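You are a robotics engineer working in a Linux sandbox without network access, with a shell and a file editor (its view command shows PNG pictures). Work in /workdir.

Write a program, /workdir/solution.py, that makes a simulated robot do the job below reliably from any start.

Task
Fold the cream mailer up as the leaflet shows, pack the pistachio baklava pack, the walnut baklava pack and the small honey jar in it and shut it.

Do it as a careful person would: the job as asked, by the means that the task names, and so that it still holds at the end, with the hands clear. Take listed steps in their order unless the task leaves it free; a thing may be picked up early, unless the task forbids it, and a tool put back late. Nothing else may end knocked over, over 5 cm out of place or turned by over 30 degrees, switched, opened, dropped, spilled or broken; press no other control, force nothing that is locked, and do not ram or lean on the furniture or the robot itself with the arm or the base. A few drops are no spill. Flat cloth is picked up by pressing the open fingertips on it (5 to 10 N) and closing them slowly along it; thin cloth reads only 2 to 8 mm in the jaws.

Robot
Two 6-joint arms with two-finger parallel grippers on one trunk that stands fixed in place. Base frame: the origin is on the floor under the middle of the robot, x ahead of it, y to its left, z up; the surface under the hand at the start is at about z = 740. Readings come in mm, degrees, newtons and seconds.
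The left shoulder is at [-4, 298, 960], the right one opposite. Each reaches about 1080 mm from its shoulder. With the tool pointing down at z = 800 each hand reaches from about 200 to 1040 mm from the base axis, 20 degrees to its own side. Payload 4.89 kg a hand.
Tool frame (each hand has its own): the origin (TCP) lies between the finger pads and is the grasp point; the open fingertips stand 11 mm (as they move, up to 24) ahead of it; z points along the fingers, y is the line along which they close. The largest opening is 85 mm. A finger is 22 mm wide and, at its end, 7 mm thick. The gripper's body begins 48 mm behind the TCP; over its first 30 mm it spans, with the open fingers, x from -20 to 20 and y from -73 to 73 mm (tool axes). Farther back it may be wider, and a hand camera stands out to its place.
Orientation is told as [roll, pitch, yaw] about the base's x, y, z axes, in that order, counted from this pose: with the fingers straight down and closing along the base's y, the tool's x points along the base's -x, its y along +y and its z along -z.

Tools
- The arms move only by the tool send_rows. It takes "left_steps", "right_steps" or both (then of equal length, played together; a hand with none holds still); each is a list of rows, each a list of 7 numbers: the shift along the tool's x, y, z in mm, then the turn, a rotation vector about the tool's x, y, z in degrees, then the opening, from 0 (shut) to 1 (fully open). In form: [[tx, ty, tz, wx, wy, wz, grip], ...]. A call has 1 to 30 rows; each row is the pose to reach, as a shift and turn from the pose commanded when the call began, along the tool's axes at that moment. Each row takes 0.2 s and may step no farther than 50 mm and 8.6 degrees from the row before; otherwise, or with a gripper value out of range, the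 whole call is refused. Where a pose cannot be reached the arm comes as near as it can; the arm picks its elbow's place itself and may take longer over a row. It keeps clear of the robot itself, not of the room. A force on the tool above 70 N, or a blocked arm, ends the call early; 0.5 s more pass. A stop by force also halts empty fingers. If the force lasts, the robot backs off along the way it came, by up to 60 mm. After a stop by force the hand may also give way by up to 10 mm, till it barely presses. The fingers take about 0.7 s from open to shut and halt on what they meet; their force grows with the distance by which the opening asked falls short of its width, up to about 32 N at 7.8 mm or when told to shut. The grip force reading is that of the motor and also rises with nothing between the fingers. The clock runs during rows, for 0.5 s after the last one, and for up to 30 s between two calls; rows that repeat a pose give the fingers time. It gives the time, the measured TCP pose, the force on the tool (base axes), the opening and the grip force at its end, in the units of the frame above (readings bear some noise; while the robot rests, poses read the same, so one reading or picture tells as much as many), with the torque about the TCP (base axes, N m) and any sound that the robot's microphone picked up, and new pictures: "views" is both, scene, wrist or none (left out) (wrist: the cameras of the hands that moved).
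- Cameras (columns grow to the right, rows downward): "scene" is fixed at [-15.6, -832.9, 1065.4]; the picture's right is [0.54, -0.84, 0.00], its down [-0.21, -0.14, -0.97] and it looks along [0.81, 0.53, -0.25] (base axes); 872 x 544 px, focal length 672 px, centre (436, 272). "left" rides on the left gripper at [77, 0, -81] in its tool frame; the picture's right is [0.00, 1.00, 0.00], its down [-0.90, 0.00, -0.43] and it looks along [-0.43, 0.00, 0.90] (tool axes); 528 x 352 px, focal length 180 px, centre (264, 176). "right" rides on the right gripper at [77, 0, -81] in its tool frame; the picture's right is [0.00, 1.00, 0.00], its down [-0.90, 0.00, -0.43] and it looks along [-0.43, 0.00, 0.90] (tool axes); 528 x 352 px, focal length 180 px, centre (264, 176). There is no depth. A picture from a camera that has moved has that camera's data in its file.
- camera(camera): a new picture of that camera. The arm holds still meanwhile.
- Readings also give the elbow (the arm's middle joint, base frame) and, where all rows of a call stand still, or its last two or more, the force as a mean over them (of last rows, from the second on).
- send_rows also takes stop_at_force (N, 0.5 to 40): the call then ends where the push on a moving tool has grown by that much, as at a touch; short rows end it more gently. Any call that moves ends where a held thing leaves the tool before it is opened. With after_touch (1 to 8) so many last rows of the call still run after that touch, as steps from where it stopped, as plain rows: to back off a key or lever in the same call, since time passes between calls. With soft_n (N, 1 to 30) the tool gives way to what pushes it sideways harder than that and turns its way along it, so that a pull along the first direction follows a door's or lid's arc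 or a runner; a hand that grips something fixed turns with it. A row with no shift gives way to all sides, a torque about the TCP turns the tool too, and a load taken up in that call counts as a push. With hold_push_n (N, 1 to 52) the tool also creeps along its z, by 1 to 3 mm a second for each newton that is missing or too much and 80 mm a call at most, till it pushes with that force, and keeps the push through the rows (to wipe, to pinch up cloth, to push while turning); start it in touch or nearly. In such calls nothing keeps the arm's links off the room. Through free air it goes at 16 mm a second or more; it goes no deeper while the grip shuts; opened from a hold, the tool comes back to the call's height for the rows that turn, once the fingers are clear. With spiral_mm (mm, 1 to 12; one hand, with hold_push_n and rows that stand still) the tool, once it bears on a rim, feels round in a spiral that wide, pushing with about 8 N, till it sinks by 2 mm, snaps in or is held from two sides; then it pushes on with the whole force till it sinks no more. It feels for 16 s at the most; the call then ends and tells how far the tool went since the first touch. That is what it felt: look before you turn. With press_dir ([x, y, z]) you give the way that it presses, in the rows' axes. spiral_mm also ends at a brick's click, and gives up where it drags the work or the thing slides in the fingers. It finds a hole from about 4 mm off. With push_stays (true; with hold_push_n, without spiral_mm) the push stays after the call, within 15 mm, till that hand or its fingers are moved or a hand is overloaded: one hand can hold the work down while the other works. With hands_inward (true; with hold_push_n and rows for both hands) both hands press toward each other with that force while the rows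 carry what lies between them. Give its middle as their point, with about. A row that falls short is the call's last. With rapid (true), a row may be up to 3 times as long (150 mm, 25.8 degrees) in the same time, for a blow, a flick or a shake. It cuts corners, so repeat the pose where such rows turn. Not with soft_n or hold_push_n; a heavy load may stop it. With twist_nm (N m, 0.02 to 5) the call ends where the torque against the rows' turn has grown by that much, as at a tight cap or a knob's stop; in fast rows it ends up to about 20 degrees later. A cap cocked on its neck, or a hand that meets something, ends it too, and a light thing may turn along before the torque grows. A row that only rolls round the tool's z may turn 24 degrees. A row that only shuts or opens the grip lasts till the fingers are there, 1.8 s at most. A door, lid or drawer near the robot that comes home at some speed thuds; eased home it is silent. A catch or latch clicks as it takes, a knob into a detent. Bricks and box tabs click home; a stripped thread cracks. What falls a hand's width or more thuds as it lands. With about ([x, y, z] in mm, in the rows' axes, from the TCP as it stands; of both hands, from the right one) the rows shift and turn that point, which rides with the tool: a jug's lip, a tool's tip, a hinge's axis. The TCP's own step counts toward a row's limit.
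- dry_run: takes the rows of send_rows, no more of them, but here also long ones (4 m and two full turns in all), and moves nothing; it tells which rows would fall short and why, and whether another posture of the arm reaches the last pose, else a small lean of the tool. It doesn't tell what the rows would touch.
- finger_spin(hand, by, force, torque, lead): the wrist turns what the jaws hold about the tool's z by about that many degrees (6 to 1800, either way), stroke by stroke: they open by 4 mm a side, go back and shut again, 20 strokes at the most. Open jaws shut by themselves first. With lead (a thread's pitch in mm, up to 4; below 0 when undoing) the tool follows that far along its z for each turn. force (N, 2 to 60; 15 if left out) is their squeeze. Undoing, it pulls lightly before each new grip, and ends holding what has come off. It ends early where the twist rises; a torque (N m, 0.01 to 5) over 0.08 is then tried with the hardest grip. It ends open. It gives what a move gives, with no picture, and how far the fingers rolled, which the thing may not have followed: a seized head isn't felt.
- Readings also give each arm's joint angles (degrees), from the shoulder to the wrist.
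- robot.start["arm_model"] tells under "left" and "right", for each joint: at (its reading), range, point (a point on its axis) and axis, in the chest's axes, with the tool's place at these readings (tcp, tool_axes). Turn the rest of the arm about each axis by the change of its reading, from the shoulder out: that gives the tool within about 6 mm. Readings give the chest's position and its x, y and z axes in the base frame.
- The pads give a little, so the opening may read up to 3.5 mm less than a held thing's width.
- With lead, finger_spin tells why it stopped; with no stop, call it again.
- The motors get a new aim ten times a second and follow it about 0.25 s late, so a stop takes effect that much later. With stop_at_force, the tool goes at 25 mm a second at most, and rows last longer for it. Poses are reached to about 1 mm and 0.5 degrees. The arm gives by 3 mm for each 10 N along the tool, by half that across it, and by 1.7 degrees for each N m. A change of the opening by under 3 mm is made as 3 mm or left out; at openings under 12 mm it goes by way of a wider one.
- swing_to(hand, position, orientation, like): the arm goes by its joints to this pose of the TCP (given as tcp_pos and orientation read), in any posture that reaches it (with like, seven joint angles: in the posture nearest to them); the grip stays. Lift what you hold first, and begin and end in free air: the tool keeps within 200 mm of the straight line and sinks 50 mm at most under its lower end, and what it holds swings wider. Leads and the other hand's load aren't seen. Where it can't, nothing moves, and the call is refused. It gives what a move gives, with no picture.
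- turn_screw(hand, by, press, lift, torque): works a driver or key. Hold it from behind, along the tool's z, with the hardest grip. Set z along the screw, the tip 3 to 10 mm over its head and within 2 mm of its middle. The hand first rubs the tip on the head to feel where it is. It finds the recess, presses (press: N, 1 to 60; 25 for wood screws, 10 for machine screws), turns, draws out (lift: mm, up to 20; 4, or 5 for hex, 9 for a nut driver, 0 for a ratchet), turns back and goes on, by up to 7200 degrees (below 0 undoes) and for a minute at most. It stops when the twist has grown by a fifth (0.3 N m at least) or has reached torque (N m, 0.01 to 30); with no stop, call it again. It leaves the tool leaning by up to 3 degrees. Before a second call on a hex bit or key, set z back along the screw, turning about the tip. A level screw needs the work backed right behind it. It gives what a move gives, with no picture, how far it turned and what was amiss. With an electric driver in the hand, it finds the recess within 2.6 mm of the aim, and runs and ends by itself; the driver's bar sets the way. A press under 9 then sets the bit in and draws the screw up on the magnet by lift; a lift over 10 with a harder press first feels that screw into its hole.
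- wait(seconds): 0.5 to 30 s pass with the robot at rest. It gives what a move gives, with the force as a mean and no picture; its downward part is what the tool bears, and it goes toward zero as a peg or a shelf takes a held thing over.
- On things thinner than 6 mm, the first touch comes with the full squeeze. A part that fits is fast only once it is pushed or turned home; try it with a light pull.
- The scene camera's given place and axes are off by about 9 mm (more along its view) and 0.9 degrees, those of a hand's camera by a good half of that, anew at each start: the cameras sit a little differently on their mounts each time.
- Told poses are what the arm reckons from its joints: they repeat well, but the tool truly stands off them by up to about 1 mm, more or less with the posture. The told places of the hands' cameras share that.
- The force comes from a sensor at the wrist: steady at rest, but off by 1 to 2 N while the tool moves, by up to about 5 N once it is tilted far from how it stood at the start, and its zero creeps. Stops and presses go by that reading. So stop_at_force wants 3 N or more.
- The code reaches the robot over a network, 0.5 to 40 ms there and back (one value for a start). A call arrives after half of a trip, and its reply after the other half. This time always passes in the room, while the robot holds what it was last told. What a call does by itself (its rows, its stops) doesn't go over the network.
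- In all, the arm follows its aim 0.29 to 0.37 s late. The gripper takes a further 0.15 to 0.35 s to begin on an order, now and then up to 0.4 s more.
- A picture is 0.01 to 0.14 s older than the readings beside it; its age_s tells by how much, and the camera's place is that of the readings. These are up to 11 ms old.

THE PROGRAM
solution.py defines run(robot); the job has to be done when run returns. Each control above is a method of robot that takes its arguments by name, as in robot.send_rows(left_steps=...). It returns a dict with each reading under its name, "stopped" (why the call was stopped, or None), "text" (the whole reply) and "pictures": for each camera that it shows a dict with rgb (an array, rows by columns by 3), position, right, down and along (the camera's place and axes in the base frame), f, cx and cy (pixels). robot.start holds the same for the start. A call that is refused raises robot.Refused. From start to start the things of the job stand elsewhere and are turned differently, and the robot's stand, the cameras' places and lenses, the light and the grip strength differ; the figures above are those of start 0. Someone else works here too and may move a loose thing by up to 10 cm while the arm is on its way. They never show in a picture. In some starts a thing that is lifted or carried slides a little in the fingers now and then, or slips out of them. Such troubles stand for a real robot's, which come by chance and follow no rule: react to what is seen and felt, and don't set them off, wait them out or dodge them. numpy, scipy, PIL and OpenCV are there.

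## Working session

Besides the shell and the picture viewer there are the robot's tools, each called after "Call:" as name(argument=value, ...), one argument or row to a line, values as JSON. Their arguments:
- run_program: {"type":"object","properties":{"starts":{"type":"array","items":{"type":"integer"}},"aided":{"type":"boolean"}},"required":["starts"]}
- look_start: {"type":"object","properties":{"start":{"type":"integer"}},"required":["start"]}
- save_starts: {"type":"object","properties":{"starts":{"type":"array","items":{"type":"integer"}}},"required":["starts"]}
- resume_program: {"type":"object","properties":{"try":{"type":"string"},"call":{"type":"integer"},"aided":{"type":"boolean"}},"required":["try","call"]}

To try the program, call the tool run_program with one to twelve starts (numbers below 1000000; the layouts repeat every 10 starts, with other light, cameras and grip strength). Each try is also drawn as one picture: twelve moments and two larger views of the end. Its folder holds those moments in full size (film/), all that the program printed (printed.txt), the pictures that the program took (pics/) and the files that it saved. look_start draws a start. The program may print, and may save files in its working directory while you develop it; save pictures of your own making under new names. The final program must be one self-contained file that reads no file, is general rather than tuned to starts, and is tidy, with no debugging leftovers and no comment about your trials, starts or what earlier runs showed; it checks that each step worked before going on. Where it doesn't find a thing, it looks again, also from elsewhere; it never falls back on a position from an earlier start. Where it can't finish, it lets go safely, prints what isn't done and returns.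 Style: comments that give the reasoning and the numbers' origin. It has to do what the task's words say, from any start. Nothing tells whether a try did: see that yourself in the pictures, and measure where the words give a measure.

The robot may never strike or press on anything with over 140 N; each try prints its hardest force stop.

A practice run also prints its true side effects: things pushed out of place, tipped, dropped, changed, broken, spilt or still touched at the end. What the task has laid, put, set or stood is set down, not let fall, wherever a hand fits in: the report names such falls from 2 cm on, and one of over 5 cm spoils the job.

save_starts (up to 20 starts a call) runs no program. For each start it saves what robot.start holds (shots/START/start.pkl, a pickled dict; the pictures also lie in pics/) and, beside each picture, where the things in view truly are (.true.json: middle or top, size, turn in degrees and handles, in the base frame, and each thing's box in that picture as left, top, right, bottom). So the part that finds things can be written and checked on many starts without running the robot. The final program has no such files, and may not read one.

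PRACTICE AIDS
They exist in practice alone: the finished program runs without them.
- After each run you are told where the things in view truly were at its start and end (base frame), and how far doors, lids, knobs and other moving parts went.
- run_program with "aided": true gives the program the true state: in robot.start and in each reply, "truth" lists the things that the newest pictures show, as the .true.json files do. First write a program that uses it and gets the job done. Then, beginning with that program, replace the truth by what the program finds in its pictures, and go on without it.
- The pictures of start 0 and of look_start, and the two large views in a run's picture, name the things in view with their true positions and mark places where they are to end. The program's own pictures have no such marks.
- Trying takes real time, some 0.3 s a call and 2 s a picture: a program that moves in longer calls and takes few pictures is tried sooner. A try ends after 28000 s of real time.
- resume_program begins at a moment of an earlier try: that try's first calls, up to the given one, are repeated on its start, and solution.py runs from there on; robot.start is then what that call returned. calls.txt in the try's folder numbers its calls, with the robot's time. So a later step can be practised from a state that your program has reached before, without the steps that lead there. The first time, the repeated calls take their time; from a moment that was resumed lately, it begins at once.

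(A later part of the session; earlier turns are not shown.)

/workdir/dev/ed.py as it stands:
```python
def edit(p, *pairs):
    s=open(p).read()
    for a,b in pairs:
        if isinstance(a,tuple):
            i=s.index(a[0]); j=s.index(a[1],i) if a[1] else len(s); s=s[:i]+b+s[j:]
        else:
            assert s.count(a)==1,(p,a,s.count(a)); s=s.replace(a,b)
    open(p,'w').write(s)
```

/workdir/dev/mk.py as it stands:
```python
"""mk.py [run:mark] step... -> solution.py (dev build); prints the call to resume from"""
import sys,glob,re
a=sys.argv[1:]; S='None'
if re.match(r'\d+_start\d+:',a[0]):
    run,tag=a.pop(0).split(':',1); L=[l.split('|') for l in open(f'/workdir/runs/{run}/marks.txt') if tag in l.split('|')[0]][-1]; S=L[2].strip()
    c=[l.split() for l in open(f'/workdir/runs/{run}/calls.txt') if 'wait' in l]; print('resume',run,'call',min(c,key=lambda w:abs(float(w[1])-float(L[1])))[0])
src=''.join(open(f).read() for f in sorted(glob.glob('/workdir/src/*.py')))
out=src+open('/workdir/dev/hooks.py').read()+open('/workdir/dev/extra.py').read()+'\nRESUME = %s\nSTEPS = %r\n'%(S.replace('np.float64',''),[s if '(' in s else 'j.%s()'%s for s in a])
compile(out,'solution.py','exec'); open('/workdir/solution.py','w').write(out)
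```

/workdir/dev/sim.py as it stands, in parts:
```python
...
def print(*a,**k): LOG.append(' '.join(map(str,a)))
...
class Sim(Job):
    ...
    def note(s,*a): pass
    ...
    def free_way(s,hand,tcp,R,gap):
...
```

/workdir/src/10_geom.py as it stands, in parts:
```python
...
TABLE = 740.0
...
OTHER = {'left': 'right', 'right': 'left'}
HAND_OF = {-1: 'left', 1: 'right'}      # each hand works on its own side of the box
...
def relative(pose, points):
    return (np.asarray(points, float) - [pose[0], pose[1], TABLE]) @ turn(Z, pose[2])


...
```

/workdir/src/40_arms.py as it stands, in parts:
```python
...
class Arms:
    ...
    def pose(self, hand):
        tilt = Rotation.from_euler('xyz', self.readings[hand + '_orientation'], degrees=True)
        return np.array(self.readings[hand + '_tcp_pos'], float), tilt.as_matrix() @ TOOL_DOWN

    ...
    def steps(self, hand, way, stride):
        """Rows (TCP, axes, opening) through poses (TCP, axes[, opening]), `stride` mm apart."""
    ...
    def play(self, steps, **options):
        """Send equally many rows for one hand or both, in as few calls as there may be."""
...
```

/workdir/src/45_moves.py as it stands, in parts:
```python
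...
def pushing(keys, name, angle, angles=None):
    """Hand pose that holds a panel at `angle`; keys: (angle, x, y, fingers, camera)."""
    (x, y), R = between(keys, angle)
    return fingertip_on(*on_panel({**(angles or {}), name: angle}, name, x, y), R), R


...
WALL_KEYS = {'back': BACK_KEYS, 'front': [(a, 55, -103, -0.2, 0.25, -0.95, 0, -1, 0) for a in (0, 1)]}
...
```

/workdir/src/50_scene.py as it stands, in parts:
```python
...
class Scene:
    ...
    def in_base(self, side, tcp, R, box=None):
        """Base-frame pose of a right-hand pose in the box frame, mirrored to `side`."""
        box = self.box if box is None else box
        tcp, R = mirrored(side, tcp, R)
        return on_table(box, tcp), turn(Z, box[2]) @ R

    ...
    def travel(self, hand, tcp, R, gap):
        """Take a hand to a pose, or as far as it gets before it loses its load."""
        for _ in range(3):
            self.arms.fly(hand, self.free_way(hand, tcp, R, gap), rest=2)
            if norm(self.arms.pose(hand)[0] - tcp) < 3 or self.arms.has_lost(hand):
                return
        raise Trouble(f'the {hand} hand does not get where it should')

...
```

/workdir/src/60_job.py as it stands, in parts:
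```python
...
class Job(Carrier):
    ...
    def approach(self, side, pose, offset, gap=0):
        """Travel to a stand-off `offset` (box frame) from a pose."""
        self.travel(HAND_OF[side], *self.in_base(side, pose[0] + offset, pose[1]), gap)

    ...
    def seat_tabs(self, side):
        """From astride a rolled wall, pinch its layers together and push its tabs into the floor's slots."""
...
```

```bash
cd /workdir && cat src/10_geom.py
```

```text
"""Fold the cream mailer, pack two baklava packs and a honey jar in it, and shut it.

1. Survey: find the flat blank, true the hand cameras up on its known outline, and find the
   table's edge and the three things.
2. Choose where both arms reach the work, and move those things that would be in the way.
3. Slide the blank's front over the table's edge, where a finger gets under the card. Then follow
   the leaflet while one hand holds the floor down: back and front wall, ears, side walls.
4. Pack the things in the order given, looking at each just before it is gripped.
5. Bend the wings and the tuck in and press the lid home.

Every step is checked, by fitting a model of the creased card to a picture or by the fingers'
opening and the tabs' clicks, and is done again if it has failed. Units are mm, degrees and N.
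"""
import re
from collections import namedtuple
from functools import partial
from itertools import product

import cv2
import numpy as np
from scipy.optimize import least_squares
from scipy.spatial import cKDTree
from scipy.spatial.transform import Rotation

# ---------------------------------------------------------------- geometry (mm, degrees)

X, Y, Z = np.eye(3)
TABLE = 740.0
HANDS = ('left', 'right')
OTHER = {'left': 'right', 'right': 'left'}
HAND_OF = {-1: 'left', 1: 'right'}      # each hand works on its own side of the box
TOOL_DOWN = np.diag([-1.0, 1.0, -1.0])  # tool axes at orientation [0, 0, 0]


class Trouble(Exception):
    """A step cannot be finished."""


def first(items):
    return items[0]


def last(items):
    return items[-1]


def norm(v):
    return float(np.linalg.norm(v))


def apart(a, b):
    """Shift and turn from one pose (x, y, yaw) on the table to another."""
    return np.r_[b[:2] - a[:2], wrap(b[2] - a[2])]


def unit(v):
    return np.asarray(v, float) / norm(v)


def wrap(angle, period=360):
    return (angle + period / 2) % period - period / 2


def turn(axis, angle):
    return cv2.Rodrigues(unit(axis) * np.radians(angle))[0]


def turn_vector(R):
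    return Rotation.from_matrix(R).as_rotvec(degrees=True)


def axes_from(along, camera):
    """Tool axes with the fingers pointing `along` and the camera's side toward `camera`."""
    z = unit(along)
    x = unit(np.asarray(camera, float) - z * (z @ camera))
    return np.column_stack([x, np.cross(z, x), z])


def leaning(direction, angle):
    """Finger direction that is `angle` off straight down, toward a level direction."""
    a = np.radians(angle)
    return unit([direction[0], direction[1], 0]) * np.sin(a) - Z * np.cos(a)


def on_table(pose, points):
    """Base-frame place of points given relative to a pose (x, y, yaw) on the table."""
    return np.asarray(points, float) @ turn(Z, pose[2]).T + [pose[0], pose[1], TABLE]


def relative(pose, points):
    return (np.asarray(points, float) - [pose[0], pose[1], TABLE]) @ turn(Z, pose[2])


def swung(pose, pivot, angle):
    """A pose on the table, turned about an upright line through `pivot`."""
    return np.r_[(pivot + turn(Z, angle) @ (on_table(pose, np.zeros(3)) - pivot))[:2], pose[2] + angle]


def along_outline(corners, spacing):
    """Points along a closed counter-clockwise outline, and their outward normals."""
    points, normals = [], []
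    for a, b in zip(corners, np.roll(corners, -1, axis=0)):
        n = max(1, round(norm(b - a) / spacing))
        d = unit(b - a)
        points += [a + (b - a) * (i + 0.5) / n for i in range(n)]
        normals += [(d[1], -d[0])] * n
    return np.array(points), np.array(normals)


def depth_in(corners, points):
    """How far plane points lie inside a convex counter-clockwise outline (below 0: outside)."""
    sides = np.roll(corners, -1, axis=0) - corners
    inward = sides[:, ::-1] * [-1, 1] / np.linalg.norm(sides, axis=1, keepdims=True)
    return (points[..., :2] @ inward.T - (corners * inward).sum(1)).min(-1)


# ---------------------------------------------------------------- the arms
# Lengths from the arm model: upper arm 425, forearm 392, then offsets of 134 and 100,
# and 242 from the last wrist joint to the TCP.

SHOULDER = {'left': np.array([60.0, 420, 960]), 'right': np.array([60.0, -420, 960])}
WRIST_SIDE = {'left': -134.0, 'right': 134.0}
FULL_STRETCH = 425.0 + 392.0
ARM_RADIUS = 60.0       # with the joints' caps


def wrist_link(hand, tcp, along):
    """Direction of the 100 mm wrist link, and the forearm's end as seen from the shoulder."""
    wrist = tcp - 242 * along - SHOULDER[hand]
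    side = WRIST_SIDE[hand]
    swing = np.arctan2(wrist[1], wrist[0]) - np.arcsin(side / max(140, norm(wrist[:2])))
    across = np.array([-np.sin(swing), np.cos(swing), 0])
    link = unit(np.cross(along, across))
    return link, wrist - side * across - 100 * link


def stretch(hand, tcp, R):
    return norm(wrist_link(hand, tcp, R[:, 2])[1])


def spare_reach(hand, tcp, R):
    """How far the arm is from fully stretched, its wrist from the column under the shoulder, and
    (fourfold) the hand from the forearm.

    The limits are those of the robot's dry_run: the wrist meets that column within 175 mm, a little
    sooner lower down, and a sharply bent hand meets the forearm some 60 mm from its middle line.
    """
    link, end = wrist_link(hand, tcp, R[:, 2])
    spare = min(FULL_STRETCH - 3 - norm(end), norm([*end[:2], max(end[2], 0)]) - 175 + 0.1 * min(end[2], 0))
    if (SHOULDER[hand] + end - tcp) @ R[:, 2] > -170:
        spare = min(spare, 4 * (distance_to_hand(arm_points(hand, tcp, R)[9:13], tcp, R, 85) - 60))
    return spare


def arm_points(hand, tcp, R):
    """Points on the middle line of the wrist's links and the forearm, with the elbow up."""
    link, end = wrist_link(hand, tcp, R[:, 2])
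    span = min(norm(end), FULL_STRETCH)
    toward = (425 ** 2 - 392 ** 2 + span ** 2) / (2 * span)
    up = unit(Z - unit(end) * unit(end)[2])
    elbow = unit(end) * toward + up * np.sqrt(max(425 ** 2 - toward ** 2, 0))
    wrist = tcp - 242 * R[:, 2]
    joints = [wrist - 15 * R[:, 2], wrist - 100 * link, SHOULDER[hand] + end, SHOULDER[hand] + elbow]
    return np.vstack([np.linspace(a, b, n) for a, b, n in zip(joints, joints[1:], (4, 5, 12))])


def spin_of(hand, tcp, R):
    """Angle of the last joint: 0 with the camera toward the arm, stops at 175 either way."""
    back = -wrist_link(hand, tcp, R[:, 2])[0]
    return np.degrees(np.arctan2(np.cross(back, R[:, 0]) @ R[:, 2], back @ R[:, 0]))


def with_spin(hand, tcp, along, spin):
    return axes_from(along, turn(along, spin) @ -wrist_link(hand, tcp, along)[0])


def tip_ahead(gap):
    """Fingertips ahead of the TCP: 11 when open, 24 when shut, on links 57.5 long."""
    return np.sqrt(57.5 ** 2 - (gap / 2 - 5.5) ** 2) - 33.1


CAMERA_MOUNT = np.array([77.0, 0, -81])
BOX_CORNERS = np.array([(x, y, z) for x in (-1, 1) for y in (-1, 1) for z in (-1, 1)], float)


def gripper_parts(gap):
    """The hand as boxes (middle, axes, half sizes) in the tool frame, from its silhouette."""
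    def block(x0, x1, half_y, z0, z1):
        return (np.array([x0 + x1, 0, z0 + z1]) / 2, np.eye(3),
                np.array([(x1 - x0) / 2, half_y, (z1 - z0) / 2]))

    def bar(a, b, half_x, half_y):
        a, b = np.r_[0, a], np.r_[0, b]
        return (a + b) / 2, axes_from(b - a, X), np.array([half_x, half_y, norm(b - a) / 2])

    parts = []
    y, tip = gap / 2, tip_ahead(gap)
    knuckle_y, knuckle_z = 57 + 5.5 * np.sqrt(gap / 85), -65 - 24.5 * gap / 85
    for s in (1, -1):
        parts += [bar((s * (y + 4), tip), (s * (y + 4), tip - 38), 11, 4),              # pad
                  bar((s * (y + 10), tip - 6), (s * (y + 10), tip - 45), 9, 3.5),        # its back
                  bar((s * (y + 3), tip - 43), (s * (y + 30), tip - 53), 13, 6.5),       # links
                  bar((s * (y + 25.5), tip - 51), (s * (knuckle_y + 2), knuckle_z - 4), 13, 6),
                  bar((s * (y + 7.5), tip - 41), (s * 13, -80), 18.5, 6),
                  bar((s * (knuckle_y + 4), knuckle_z), (s * 30, -84), 13, 8)]
    tilted = turn(Y, -25)
    return parts + [block(-14, 14, 25, -65, -48), block(-15, 15, 42, -100, -62),        # palm
                    block(-36, 36, 36, -250, -100), block(-53, -29, 15, -121, -79),     # wrist, plug
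                    (np.array([52.0, 0, -112]), tilted, np.array([22.0, 8, 6])),        # camera's arm
                    (np.array([80.0, 0, -96]), tilted, np.array([14.0, 15, 14]))]       # camera
```

```bash
cd /workdir && cat dev/sim.py; cat src/25_push.py
```

```text
"""offline check of the planning with a perfect robot: sim.py start... (rN = random layout)"""
exec(open('/workdir/dev/load.py').read())
import traceback,io
_print=print; LOG=[]
def print(*a,**k): LOG.append(' '.join(map(str,a)))
class Fake:
    Refused=ValueError
    def __init__(s,st):
        s.start={k:v for k,v in st.items()}; s.aim={h:p[:2] for h,p in hands_of(st).items()}; s.g={h:85. for h in HANDS}; s.min={}; s.tag=''; s.t=0
    def low(s,k,v):
        if v<s.min.get(k,(1e9,))[0]: s.min[k]=(round(float(v)),s.tag)
    def reply(s,**k):
        r={'stopped':None,'text':'','t':s.t,**k}
        for h in HANDS:
            p,R=s.aim[h]; r[h+'_tcp_pos']=p; r[h+'_orientation']=Rotation.from_matrix(R@TOOL_DOWN).as_euler('xyz',degrees=True); r[h+'_ft_force']=[0,0,30]; r[h+'_finger_force']=0
            g=s.g[h]; r[h+'_finger_gap']=g+7 if g in (37,35,4) else max(g,3)
        return r
    def wait(s,seconds): return s.reply()
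    def send_rows(s,**o):
        st=[f.name for f in traceback.extract_stack()]; s.tag='/'.join(n for n in st[:-1] if n not in ('<module>','one','insist','<genexpr>','move','play','fly','work','approach'))[-60:]
        for h in HANDS:
            rows=o.get(h+'_steps')
            if rows is None: continue
            assert 1<=len(rows)<=30
            p0,R0=s.aim[h]; g=OTHER[h]; other=cKDTree(arm_points(g,*s.aim[g])); oh=hand_points(*s.aim[g],s.g[g])
            for r in rows:
                p,R=p0+R0@r[:3],R0@Rotation.from_rotvec(r[3:6],degrees=True).as_matrix()
                assert norm(p-s.aim[h][0])<=50 and norm(turn_vector(s.aim[h][1].T@R))<=8.6,s.tag
                s.aim[h]=p,R; s.g[h]=round(r[6]*85,3); A=arm_points(h,p,R)
                s.low('reach',spare_reach(h,p,R)); s.low('spin',175-abs(spin_of(h,p,R))); s.low('stray',-s.job.straying(h,(p,R)))
                s.low('arm-arm',other.query(A)[0].min()-110); s.low('arm-hand',min(other.query(hand_points(p,R,s.g[h]))[0].min(),cKDTree(oh).query(A)[0].min())-55)
                s.t+=.2
        return s.reply(heard='click, click')
class V: pass
def fit_blank(v,p): return p,1.0
def fit_mailer(v,p,a,*r): return Fit(p,a,1,.6)
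def calibrate(v,p): return np.ones(6),p[0],.1
def find_table_edge(*a): return W['edge']
def find_thing(v,n,e,expected=None,level=0): return (W[n].copy(),.9)
Arms.view=lambda s,*a:V()
class Sim(Job):
    def spot_blank(s): return W['box']
    def note(s,*a): pass
    keep=mark=inside=held=note
    def bare(s,P):
        q=relative(s.edge,P); return q[:,1].max()<340 and q[:,1].min()>0 and all(np.linalg.norm(P[:,:2]-W[n][:2],axis=1).min()>50 for n in THINGS)
    def set_down(s,hand,name,tcp,R,*more):
        r=super().set_down(hand,name,tcp,R,*more); c=R[:,1]; W[name]=np.r_[(tcp+tip_ahead(44)*R[:,2])[:2],np.degrees(np.arctan2(c[1],c[0]))+90]; return r
    def find(s,name,views=()):
        if name in s.things and s.drawn: W[name]=s.things[name]
        return super().find(name,views)
    def free_way(s,hand,tcp,R,gap):
        try: return super().free_way(hand,tcp,R,gap)
        except Trouble:
            ob=s.obstacles(hand); start=s.arms.aim[hand]; end=(tcp,R)
            def ea(p,up,back): return p[0]+up*Z+back*unit((SHOULDER[hand]-p[0])*[1,1,0]),p[1]
            _print('  from',start[0],start[1][:,2],'to',tcp,R[:,2],'spins',round(spin_of(hand,*start)),round(spin_of(hand,*end)),'other',s.arms.aim[OTHER[hand]][0],'box',s.box)
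            for up,back in ((0,0),(50,0),(110,30),(190,70),(150,200),(280,130)):
                c=[ea(start,up,back),ea(end,up,back),end] if up else [end]; P=[p for a,b in zip([start]+c,c) for p in blend(hand,a,b,18)]
                M=np.array([[arm_room(hand,p,ob),distance_to_hand(ob.data,*p,gap),4*spare_reach(hand,*p),-s.straying(hand,p),s.clearance(hand,p,gap,ob)] for p in P])
                _print('   ',up,back,'arm/hand/reach/stray/all',M.min(0),(M.argmin(0)/len(P)),'ends',M[0,3],M[-1,3])
            raise
    drawn=False
    def draw_aside(s,*a): s.drawn=True; super().draw_aside(*a); s.drawn=False
    def nudge(s,name):
        W[name]=np.r_[on_table(s.box,[s.side*PACK_PLACES[name][1],0,0])[:2],s.box[2]+90]; return super().nudge(name)
def one(a):
    global W
    LOG.clear()
    rnd=a.startswith('r'); n=int(a.lstrip('r')); st,th=shot(n%20 if rnd else n); box=tp(th['cream mailer'])
    edge=np.array([589.5,-274.6,-135.]) if box[1]<0 else np.array([662,329,-90.])
    W={'box':box,'edge':edge,**{k:tp(th[k]) for k in THINGS}}
    if rnd:
        rng=np.random.default_rng(n); U=rng.uniform
        def at(x,y,a): return np.r_[on_table(edge,[x,y,0])[:2],edge[2]+a]
        while True:
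            W['box']=at(U(-100,90),U(80,175),U(-30,30)); taken=on_table(W['box'],card_points({}))
            if relative(edge,taken)[:,1].min()>-60: break
        for k in THINGS:
            while True:
                q=at(U(200,440)*(1 if k==JAR else -1),U(60,310),U(-180,180)); P=thing_points(k,q)
                if cKDTree(taken[:,:2]).query(P[:,:2])[0].min()>20 and relative(edge,P)[:,1].min()>15 and min(norm(q[:2]-SHOULDER[h][:2]) for h in HANDS)<1055: break
            W[k]=q; taken=np.vstack([taken,P])
        LOG.append(str({k:relative(edge,on_table(p,0*Z))[:2].round() for k,p in W.items()}))
    f=Fake(st); j=f.job=Sim(f); t=time.time(); res='ok'
    try:
        j.survey(); j.choose_places(); j.put_things_ready(); j.fold_up()
        for k in THINGS: j.pack(k)
        j.shut()
    except Trouble as e: res='TROUBLE %s at %s'%(e,'/'.join(x.name for x in traceback.extract_tb(e.__traceback__))[-80:]); pickle.dump((j.box,j.angles,j.things,j.edge,j.arms.aim,j.arms.load,j.arms.opening,j.home,W),open(f'/tmp/sim{a}.pkl','wb'))
    open(f'/tmp/sim{a}.log','w').write('\n'.join(LOG))
    _print(a,res,'cpu %.0f'%(time.time()-t),'draws',sum('draw' in l for l in LOG),{k:v if v[0]<{'stray':-400,'reach':5,'spin':8}.get(k,15) else v[0] for k,v in f.min.items()},flush=True)
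for a in sys.argv[1:]: one(a)


def fingertip_on(point, push, R, gap=0.0):
    """TCP at which the leading corner of the fingertips touches `point`, pushing along `push`."""
    # An edge or face that lies within 6 degrees of the card bears along its whole width.
    lead = np.clip(R.T @ push / 0.1, -1, 1)
    return point - R @ [11 * lead[0], (gap / 2 + 7.5) * lead[1], tip_ahead(gap)]


def between(keys, at):
    """Row of a table of keys (first column ascending) at `at`; the last six columns are the
    finger and camera directions, which come back as tool axes."""
    keys = np.array(keys, float)
    i = min(max(np.searchsorted(keys[:, 0], at) - 1, 0), len(keys) - 2)
    share = np.clip((at - keys[i, 0]) / (keys[i + 1, 0] - keys[i, 0]), 0, 1)
    a, b = (axes_from(k[-6:-3], k[-3:]) for k in keys[i:i + 2])
    R = a @ cv2.Rodrigues(np.radians(turn_vector(a.T @ b)) * share)[0]
    return (keys[i] + (keys[i + 1] - keys[i]) * share)[1:-6], R


def mirrored(side, tcp, R):
    """A right-hand pose in the box frame, carried over to the given side."""
    flip = np.array([side, 1, 1])
    return tcp * flip, axes_from(R[:, 2] * flip, R[:, 0] * flip)
```

```bash
cd /workdir && nproc && python3 - <<'EOF'
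exec(open('dev/ed.py').read())
edit('dev/sim.py',
("    def set_down(s,hand,name,tcp,R,*more):\n", """    def travel(s,hand,tcp,R,gap):
        L=s.arms.load[hand]
        if L is not None:
            way=s.free_way(hand,tcp,R,gap); P=s.arms.steps(hand,way,10); Q=[p+L@r.T for p,r,_ in P]
            h=np.array([q[:,2].min()-TABLE for q in Q]); d=np.array([relative(s.edge,q.mean(0))[1] for q in Q]); b=relative(s.box,Q[0].mean(0))
            s.carries.append('%s%s%s(%d,%d) h%d d%d n%d'%(s.carried[0],hand[0],'>' if s.angles else '~',b[0]*s.side,b[1],h.max(),d.min(),len(s.arms.steps(hand,way,45))))
        return super().travel(hand,tcp,R,gap)
    def set_down(s,hand,name,tcp,R,*more):
"""),
("j=f.job=Sim(f);","j=f.job=Sim(f); j.carries=[];"),
("for k,v in f.min.items()},flush=True)","for k,v in f.min.items()},'\\n     ',' | '.join(j.carries),flush=True)"),
("    def note(s,*a): pass","    def note(s,*a): pass\n    def seat_tabs(s,*a): s.arms.clicks+=2"))
EOF
for i in 0 1 2 3 4 5 6 7 8 9; do echo $i; done | OMP_NUM_THREADS=1 xargs -P 4 -n 1 python3 dev/sim.py | cut -c1-250
```

```text
2
1 ok cpu 33 draws 0 {'reach': 9, 'spin': 38, 'stray': -131, 'arm-arm': 42, 'arm-hand': 52} 
      pr~(-256,71) h40 d169 n15 | wr~(-179,175) h90 d172 n20 | pr>(370,-77) h133 d84 n13 | wr>(444,-188) h133 d102 n15 | sr>(290,-226) h133 d64 n20
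2 ok cpu 36 draws 0 {'reach': 30, 'spin': 70, 'stray': -287, 'arm-arm': 42, 'arm-hand': 52} 
      pl~(-176,-110) h40 d80 n17 | sl~(337,277) h90 d91 n11 | pl>(253,62) h273 d79 n17 | wl>(-526,-40) h133 d69 n17 | sr>(371,95) h133 d52 n16
0 ok cpu 38 draws 0 {'reach': 6, 'spin': 37, 'stray': -81, 'arm-arm': 42, 'arm-hand': 52} 
      wr~(-364,118) h40 d232 n16 | pr>(-258,102) h273 d74 n17 | wr>(370,-75) h133 d102 n12 | sr>(254,-206) h133 d63 n20
3 ok cpu 38 draws 1 {'reach': 16, 'spin': 37, 'stray': -103, 'arm-arm': 42, 'arm-hand': 52} 
      pr~(-445,59) h40 d125 n17 | wr~(-324,146) h90 d171 n21 | pr>(370,-75) h133 d84 n13 | wr>(444,-188) h133 d102 n15 | sr>(265,-170) h133 d100 n26
7 ok cpu 31 draws 0 {'reach': 27, 'spin': 35, 'stray': -66, 'arm-arm': 42, 'arm-hand': 52} 
      pl>(373,-3) h133 d51 n18 | wl>(409,160) h193 d51 n16 | sl>(-266,2) h133 d41 n14
6 ok cpu 35 draws 0 {'reach': 33, 'spin': 38, 'stray': -167, 'arm-arm': 42, 'arm-hand': 52} 
      sl~(-354,188) h40 d71 n3 | pl>(525,121) h193 d51 n19 | wl>(419,59) h113 d51 n16 | sl>(-321,-2) h133 d41 n13
4 ok cpu 40 draws 0 {'reach': 11, 'spin': 37, 'stray': -181, 'arm-arm': 42, 'arm-hand': 52} 
      pr~(-247,-90) h90 d143 n23 | wr~(-331,21) h90 d232 n24 | sr~(273,206) h40 d92 n4 | pr>(375,-147) h133 d84 n14 | wr>(510,-155) h133 d102 n16 | sr>(249,-169) h133 d93 n21
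5 ok cpu 40 draws 0 {'reach': 16, 'spin': 37, 'stray': -143, 'arm-arm': 42, 'arm-hand': 52} 
      pr~(-276,-224) h90 d69 n22 | wr~(-279,-106) h90 d175 n23 | pr>(432,-90) h133 d84 n15 | wr>(507,-201) h133 d102 n16 | sr>(294,-97) h133 d108 n25
9 ok cpu 14 draws 0 {'reach': 33, 'spin': 67, 'stray': -267, 'arm-arm': 42, 'arm-hand': 52} 
      sl~(276,-48) h40 d74 n5 | pl>(-476,48) h133 d79 n15 | wl>(-497,-159) h133 d69 n16 | sl>(214,50) h193 d27 n15
8 ok cpu 21 draws 0 {'reach': 9, 'spin': 38, 'stray': -170, 'arm-arm': 42, 'arm-hand': 52} 
      pr~(-318,51) h40 d111 n22 | wr~(-199,199) h90 d252 n20 | pr>(330,-145) h133 d84 n13 | wr>(467,-109) h133 d102 n15 | sr>(324,0) h133 d108 n19
```

```bash
cd /workdir && for f in runs/0[5-8]*/log.txt; do python3 - "$f" <<'EOF'
import sys,re
f=sys.argv[1]; L=open(f).read().split('\n')
for i,l in enumerate(L):
    if 'its limit' in l or 'blocked' in l: print(f.split('/')[1], '|', L[i-1][:50], '|', l[5:45], '|', L[i+1][:75])
EOF
done; ls runs/0[5-8]*/log.txt | wc -l; python3 - <<'EOF'
import glob,re,numpy as np
for tag in ('rolled','pinched','dragged','  peak'):
    F=[]
    for f in glob.glob('/workdir/runs/0[5-8]*/log.txt'):
        for l in open(f):
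            m=re.match(tag+r'.*?L (\S+) (\S+) (\S+) R (\S+) (\S+) (\S+) \|',l)
            if m: v=np.array(m.groups(),float); F.append(max(v[2],v[5]))
    print(tag,len(F),np.percentile(F,[0,5,50,95,100]))
EOF
```

```text
051_start24 | 140 L [-0.6 -8.3  1. ] R [ 1.7 -2.7 29.4] Rpos [50 | stopped in row 3 (right hand): the force | 163 L [-0.4 -2.1  2.5] R [ 2.8 -1.1  5.9] Rpos [50.5 20.1 27.8] Lpos [ 13.6
055_start21 | see 14 r m 0.53 moved [-0.  0.  0.] err [ 0.  1. - | stopped in row 19 (right hand): the forc | pinched 26.6 L -1.0 1.0 6.3 R -5.4 -6.7 48.9 | [-30.   3.   1.] 1 feR=74 oR
055_start21 | see 17 r m 0.46 moved [-0.  1. -0.] err [-1. -0.   | stopped in row 18 (right hand): the forc |    ! stopped in row 10 (right hand): the force on the tool passed its limit
055_start21 |    ! stopped in row 18 (right hand): the force on  | stopped in row 10 (right hand): the forc | pinched 25.2 L -0.8 -1.5 5.2 R 1.1 0.5 1.8 | [-13.   7.   0.]  feR=93 front
082_start46 | == ears 281.9 | stopped in row 11 (right hand): the forc | see 10 l m 0.63 moved [-0.  2. -1.] err [-1.  2. -0.] beR-9 feR+6 | front=8
082_start50 | rolled L 2.0 -0.2 30.2 R -2.2 0.6 3.0 | [-1.  0.   | stopped in row 3 (left hand): the force  | pinched 9.3 L 0.3 0.4 2.8 R 2.3 1.5 7.1 | [-7.  0.  0.]  feR=90 tR=70 iR=11
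50
rolled 63 [29.4 29.7 30.5 31.5 32. ]
pinched 68 [ 5.2   29.235 30.4   31.865 48.9  ]
dragged 20 [29.3   29.585 30.25  31.12  31.5  ]
  peak 60 [26.1   26.595 28.9   31.41  31.9  ]
```

```bash
cd /workdir && awk '$2>275 && $2<325' runs/082_start46/calls.txt | awk '{printf "%s:%s%s ", $1,$2,substr($4,1,1)} END{print ""}'; grep "^ears" runs/082_start46/marks.txt | cut -c1-700; grep -h "see 10\|see 9" runs/06[13]*/log.txt runs/082*/log.txt | cut -c1-120 | head -40; cat > dev/tmp_extra.py <<'EOF'
EOF
cat >> dev/extra.py <<'EOF'
def slow_right(j, side, name):
    a = j.arms; h = HAND_OF[side]; way = [pushing(WALL_KEYS[name], name, x) for x in (58, 70, 80, 88, 95)]
    away = [90, 30, 60] if name == 'back' else [0, -15, 50]
    j.approach(side, way[0], away); j.note('approached')
    rows = a.steps(h, [(*j.in_base(side, *p), 0) for p in way], 12); print(len(rows), 'rows')
    for r in rows:
        a.play({h: [r]}); j.note('  row %s holder %s' % (relative(j.box, r[0]), relative(j.box, a.pose(OTHER[h])[0])))
EOF
python3 dev/mk.py 082_start46:ears "j.pin_floor(1)" "print(j.angles)" "slow_right(j,-1,'front')"
```

```text
111:276.5w 112:279.7s 113:281.9s 114:281.9c 115:285.2w 116:290.3s 117:295.4s 118:297.8s 119:299.8s 120:304.4s 121:307.1s 122:308.5s 123:309.9s 124:311.9s 125:311.9c 126:316.4s 127:317.6s 128:323.0s 
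ears|285.2|{'box': [690.43, 159.49, -90.41], 'angles': {'back': np.float64(79.56925748287034), 'lid': np.float64(-9.831775498571306), 'tuck': np.float64(0.731540359938186), ('wing', -1): np.float64(12.04630864016552), ('wing', 1): np.float64(0.23181675703499746), ('back ear', 1): np.float64(80.09412894576927), ('back ear', -1): np.float64(90.42209576933207), 'front': np.float64(80.94905508836797), ('front ear', 1): np.float64(95.92678087843026), ('front ear', -1): np.float64(91.80066017333212)}, 'edge': [661.77, 329.01, -90.13], 'side': -1, 'home': {'left': [[438.2, 476.1, 1055.2], [[-1.0, 0.0, 0.0], [0.0, 1.0, 0.002], [0.0, 0.002, -1.0]]], 'right': [[559.7, 23.2, 1064.5], [[-1.0, 0.0, 0.0],
see 9 l m 0.58 moved [-0.  1. -0.] err [-1. -0.  0.] feR+5 | beL=90
see 10 l m 0.60 moved [-0.  1.  0.] err [-0.  0.  0.] feR+6 | feL=94
see 9 r m 0.65 moved [0. 1. 0.] err [-0.  1.  1.]  | feR=91
see 10 r m 0.67 moved [0. 1. 0.] err [0. 1. 1.] feL+6 | front=91 back=90
see 9 r m 0.60 moved [-1.  1.  0.] err [ 1.  2. -0.]  | beR=90 back=79
see 10 r m 0.60 moved [-0.  0. -0.] err [-0.  2. -0.]  | feR=90
see 9 l m 0.58 moved [ 1. -0. -0.] err [ 0. -1.  1.]  | 
see 10 l m 0.58 moved [-1.  0. -0.] err [ 0. -2.  1.]  | beL=88
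see 9 r m 0.61 moved [1. 1. 0.] err [-1.  2.  1.] beR+6 | 
see 10 r m 0.59 moved [-1.  1.  0.] err [-0.  1.  0.]  | beR=90
see 9 r m 0.62 moved [ 1. -0.  0.] err [-1.  1.  0.]  | 
see 10 r m 0.61 moved [-0.  1. -0.] err [-0.  1.  0.]  | beR=90
see 9 l m 0.60 moved [-1. -0. -0.] err [ 0. -1.  0.]  | feL=92
see 10 l m 0.60 moved [-0.  1.  0.] err [ 0. -1.  0.]  | front=90 back=85
see 9 r m 0.60 moved [-0.  1.  0.] err [-0.  0.  1.]  | beR=90
see 10 r m 0.61 moved [ 0.  1. -0.] err [-0.  1.  1.]  | feR=92
see 9 l m 0.58 moved [-0.  2. -0.] err [-2.  0. -0.]  | beL=90 back=77
see 10 l m 0.60 moved [-0.  0.  0.] err [-1.  1. -0.]  | feL=91
see 9 r m 0.58 moved [-0.  1. -0.] err [ 0. -0.  1.]  | beR=90 back=81
see 10 r m 0.59 moved [ 0.  0. -0.] err [ 1. -0.  1.] feL+6 | feR=91
see 9 l m 0.61 moved [0. 1. 0.] err [-0.  1. -0.] beR-9 feR+5 | front=83 feL=91
see 10 l m 0.63 moved [-0.  2. -1.] err [-1.  2. -0.] beR-9 feR+6 | front=89 back=87
see 9 r m 0.63 moved [-0.  1. -0.] err [ 0.  1. -0.]  | feR=91
see 10 r m 0.64 moved [0. 1. 0.] err [-0.  1. -0.] feL+5 | front=90 back=89
see 9 l m 0.56 moved [-0. -1. -0.] err [-1. -1. -1.] feR-15 | front=81 feL=91
see 10 r m 0.52 moved [3. 1. 1.] err [ 1. -0.  0.] feR-15 | 
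see 9 r m 0.61 moved [-1.  1. -0.] err [0. 1. 1.]  | beR=91 back=82
see 10 r m 0.61 moved [-0.  0. -0.] err [0. 1. 1.]  | feR=90
resume 082_start46 call 115
```

```bash
cd /workdir && python3 dev/mk.py 082_start46:ears "j.pin_floor(1)" "j.note('start')" "j.right_wall(-1,'back')" "j.note('back')" "j.right_wall(-1,'front')" "j.note('front')" "j.pin_floor(1)" "slow_right(j,-1,'front')"
```

```text
resume 082_start46 call 115
```

Call:
resume_program(
  try="082_start46",
  call=115,
  aided=true,
)

```text
start 46: the program ran to its end; ended at 325 s after 39 calls; force stops 0; side effects: gift box is still touched; gift box front is still touched; picture: runs/083_start46/film.png
truly, at the start (base frame, mm): cream mailer middle [781.0, 328.0, 741.0], turned -118.0 degrees; pistachio baklava pack middle [862.0, 684.0, 754.0], turned 170.0 degrees; cream mailer inside top [785.0, 326.0, 743.0], turned -118.0 degrees; walnut baklava pack middle [806.0, 579.0, 754.0], turned 102.0 degrees; small honey jar middle [786.0, -65.0, 756.0], turned 94.0 degrees; cream mailer right inner wall middle [691.0, 159.0, 741.0], turned to 0.0 degrees (shut 90.0, open 0.0); cream mailer right wall top middle [707.0, 189.0, 741.0], turned to 0.0 degrees (shut 90.0, open 0.0); cream mailer right outer wall middle [723.0, 219.0, 741.0], turned to -0.0 degrees (shut 90.0, open 0.0); cream mailer right front ear middle [651.0, 267.0, 741.0], turned to -0.0 degrees (shut 90.0, open 0.0); cream mailer front wall middle [705.0, 369.0, 742.0], turned to 0.0 degrees (shut 90.0, open 0.0); cream mailer right back ear middle [802.0, 186.0, 741.0], turned to 0.0 degrees (shut 90.0, open 0.0); cream mailer left front ear middle [760.0, 470.0, 742.0], turned to -0.0 degrees (shut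 90.0, open 0.0)
truly, at the end (base frame, mm): cream mailer middle [690.0, 159.0, 741.0], turned -90.0 degrees; pistachio baklava pack middle [862.0, 684.0, 754.0], turned 170.0 degrees; cream mailer inside top [694.0, 159.0, 743.0], turned -90.0 degrees; walnut baklava pack middle [803.0, 580.0, 754.0], turned 99.0 degrees; small honey jar middle [731.0, -141.0, 756.0], turned 84.0 degrees; cream mailer back wall middle [748.0, 159.0, 772.0], turned to 87.6 degrees (shut 90.0, open 0.0); cream mailer left front ear middle [660.0, 249.0, 770.0], turned to 90.8 degrees (shut 90.0, open 0.0); cream mailer front wall middle [635.0, 160.0, 772.0], turned to 92.4 degrees (shut 90.0, open 0.0); cream mailer right back ear middle [722.0, 69.0, 772.0], turned to 89.1 degrees (shut 90.0, open 0.0); cream mailer right front ear middle [659.0, 70.0, 770.0], turned to 90.8 degrees (shut 90.0, open 0.0); cream mailer right outer wall middle [689.0, 35.0, 742.0], turned to 0.5 degrees (shut 90.0, open 0.0); cream mailer lid middle [760.0, 159.0, 856.0], turned to -9.3 degrees (shut 90.0, open 0.0); cream mailer left back ear middle [723.0, 249.0, 772.0], turned to 90.1 degrees (shut 90.0, open 0.0); cream mailer left outer wall middle [691.0, 283.0, 742.0], turned to 0.1 degrees (shut 90.0, open 0.0); cream mailer right lid wing middle [760.0, 54.0, 857.0], turned to 0.0 degrees (shut 90.0, open 0.0); cream mailer right wall top middle [689.0, 1.0, 742.0], turned to -0.0 degrees (shut 90.0, open 0.0)
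truly, parts that move: cream mailer right inner wall turns from 90 (shut) to 0 (open) degrees: 0 at the start, 0 to 0 on the way, -0 at the end; cream mailer right wall top turns from 90 (shut) to 0 (open) degrees: 0 at the start, 0 to 0 on the way, -0 at the end; cream mailer right outer wall turns from 90 (shut) to 0 (open) degrees: -0 at the start, -0 to 0.5 on the way, 0.5 at the end; cream mailer right front ear turns from 90 (shut) to 0 (open) degrees: -0 at the start, -33.8 to 162.9 on the way, 90.8 at the end; cream mailer front wall turns from 90 (shut) to 0 (open) degrees: 0 at the start, 0 to 148.3 on the way, 92.4 at the end; cream mailer right back ear turns from 90 (shut) to 0 (open) degrees: 0 at the start, -41.6 to 159.4 on the way, 89.1 at the end; cream mailer left front ear turns from 90 (shut) to 0 (open) degrees: -0 at the start, -33.8 to 162.4 on the way, 90.8 at the end; cream mailer back wall turns from 90 (shut) to 0 (open) degrees: 0 at the start, -1.3 to 150.2 on the way, 87.6 at the end
```

```bash
cd /workdir && cat runs/083_start46/log.txt | cut -c1-200
```

```text
== j.pin_floor(1) 285.2
start L 0.4 -0.5 -0.9 R 0.8 -3.3 29.8 | [ 1. -1.  0.]  back=79 front=83 beR=89 feR=91 beL=90 lid=-9 feL=91
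== j.note('start') 286.2
== j.right_wall(-1,'back') 299.9
back L 1.1 -0.2 0.0 R -0.9 -2.5 31.1 | [ 1. -1.  0.]  back=88 wL=8
== j.note('back') 300.9
== j.right_wall(-1,'front') 312.2
front L 0.3 -0.6 -0.9 R -0.9 -1.3 31.1 | [0. 0. 0.]  front=89
== j.note('front') 313.2
== j.pin_floor(1) 314.2
approached L 0.6 -0.6 -0.8 R -0.8 -1.1 30.8 | [0. 0. 0.]  
9 rows
  row [ -67.1 -110.9   98.6] holder [23.4  6.2 28.4] L 0.4 -0.5 -0.3 R -0.5 -1.3 31.0 | [0. 0. 0.]  
  row [ -67.  -108.    88.6] holder [23.4  6.2 28.4] L 0.4 -0.8 -0.4 R -1.1 -1.0 31.3 | [0. 0. 0.]  
  row [ -66.8 -105.    78.7] holder [23.4  6.2 28.4] L 0.9 -0.5 -0.4 R -1.2 -0.7 30.5 | [0. 0. 0.]  
  row [ -66.7 -102.1   68.7] holder [23.4  6.2 28.4] L 0.2 -0.5 -0.2 R -0.4 -1.5 31.2 | [0. 0. 0.]  
  row [-66.6 -99.1  58.8] holder [23.4  6.2 28.4] L 0.5 -0.6 -0.2 R -0.4 -1.3 31.1 | [0. 0. 0.]  
  row [-64.4 -90.5  63.8] holder [23.4  6.2 28.4] L 0.3 -0.7 -0.7 R -0.7 -1.4 30.9 | [0. 0. 0.]  
  row [-61.9 -82.7  66.7] holder [23.4  6.2 28.4] L 0.2 -0.9 -0.5 R -1.0 -1.3 30.7 | [0. 0. 0.]  
  row [-59.8 -76.3  68. ] holder [23.4  6.3 28.4] L 0.2 -0.4 -0.7 R -0.9 -1.0 31.3 | [0. 0. 0.]  
  row [-57.9 -70.6  68.4] holder [23.5  6.3 28.4] L -2.3 -6.7 -0.5 R -0.6 -0.3 30.6 | [0. 0. 0.]  front=92
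== slow_right(j,-1,'front') 324.1
```

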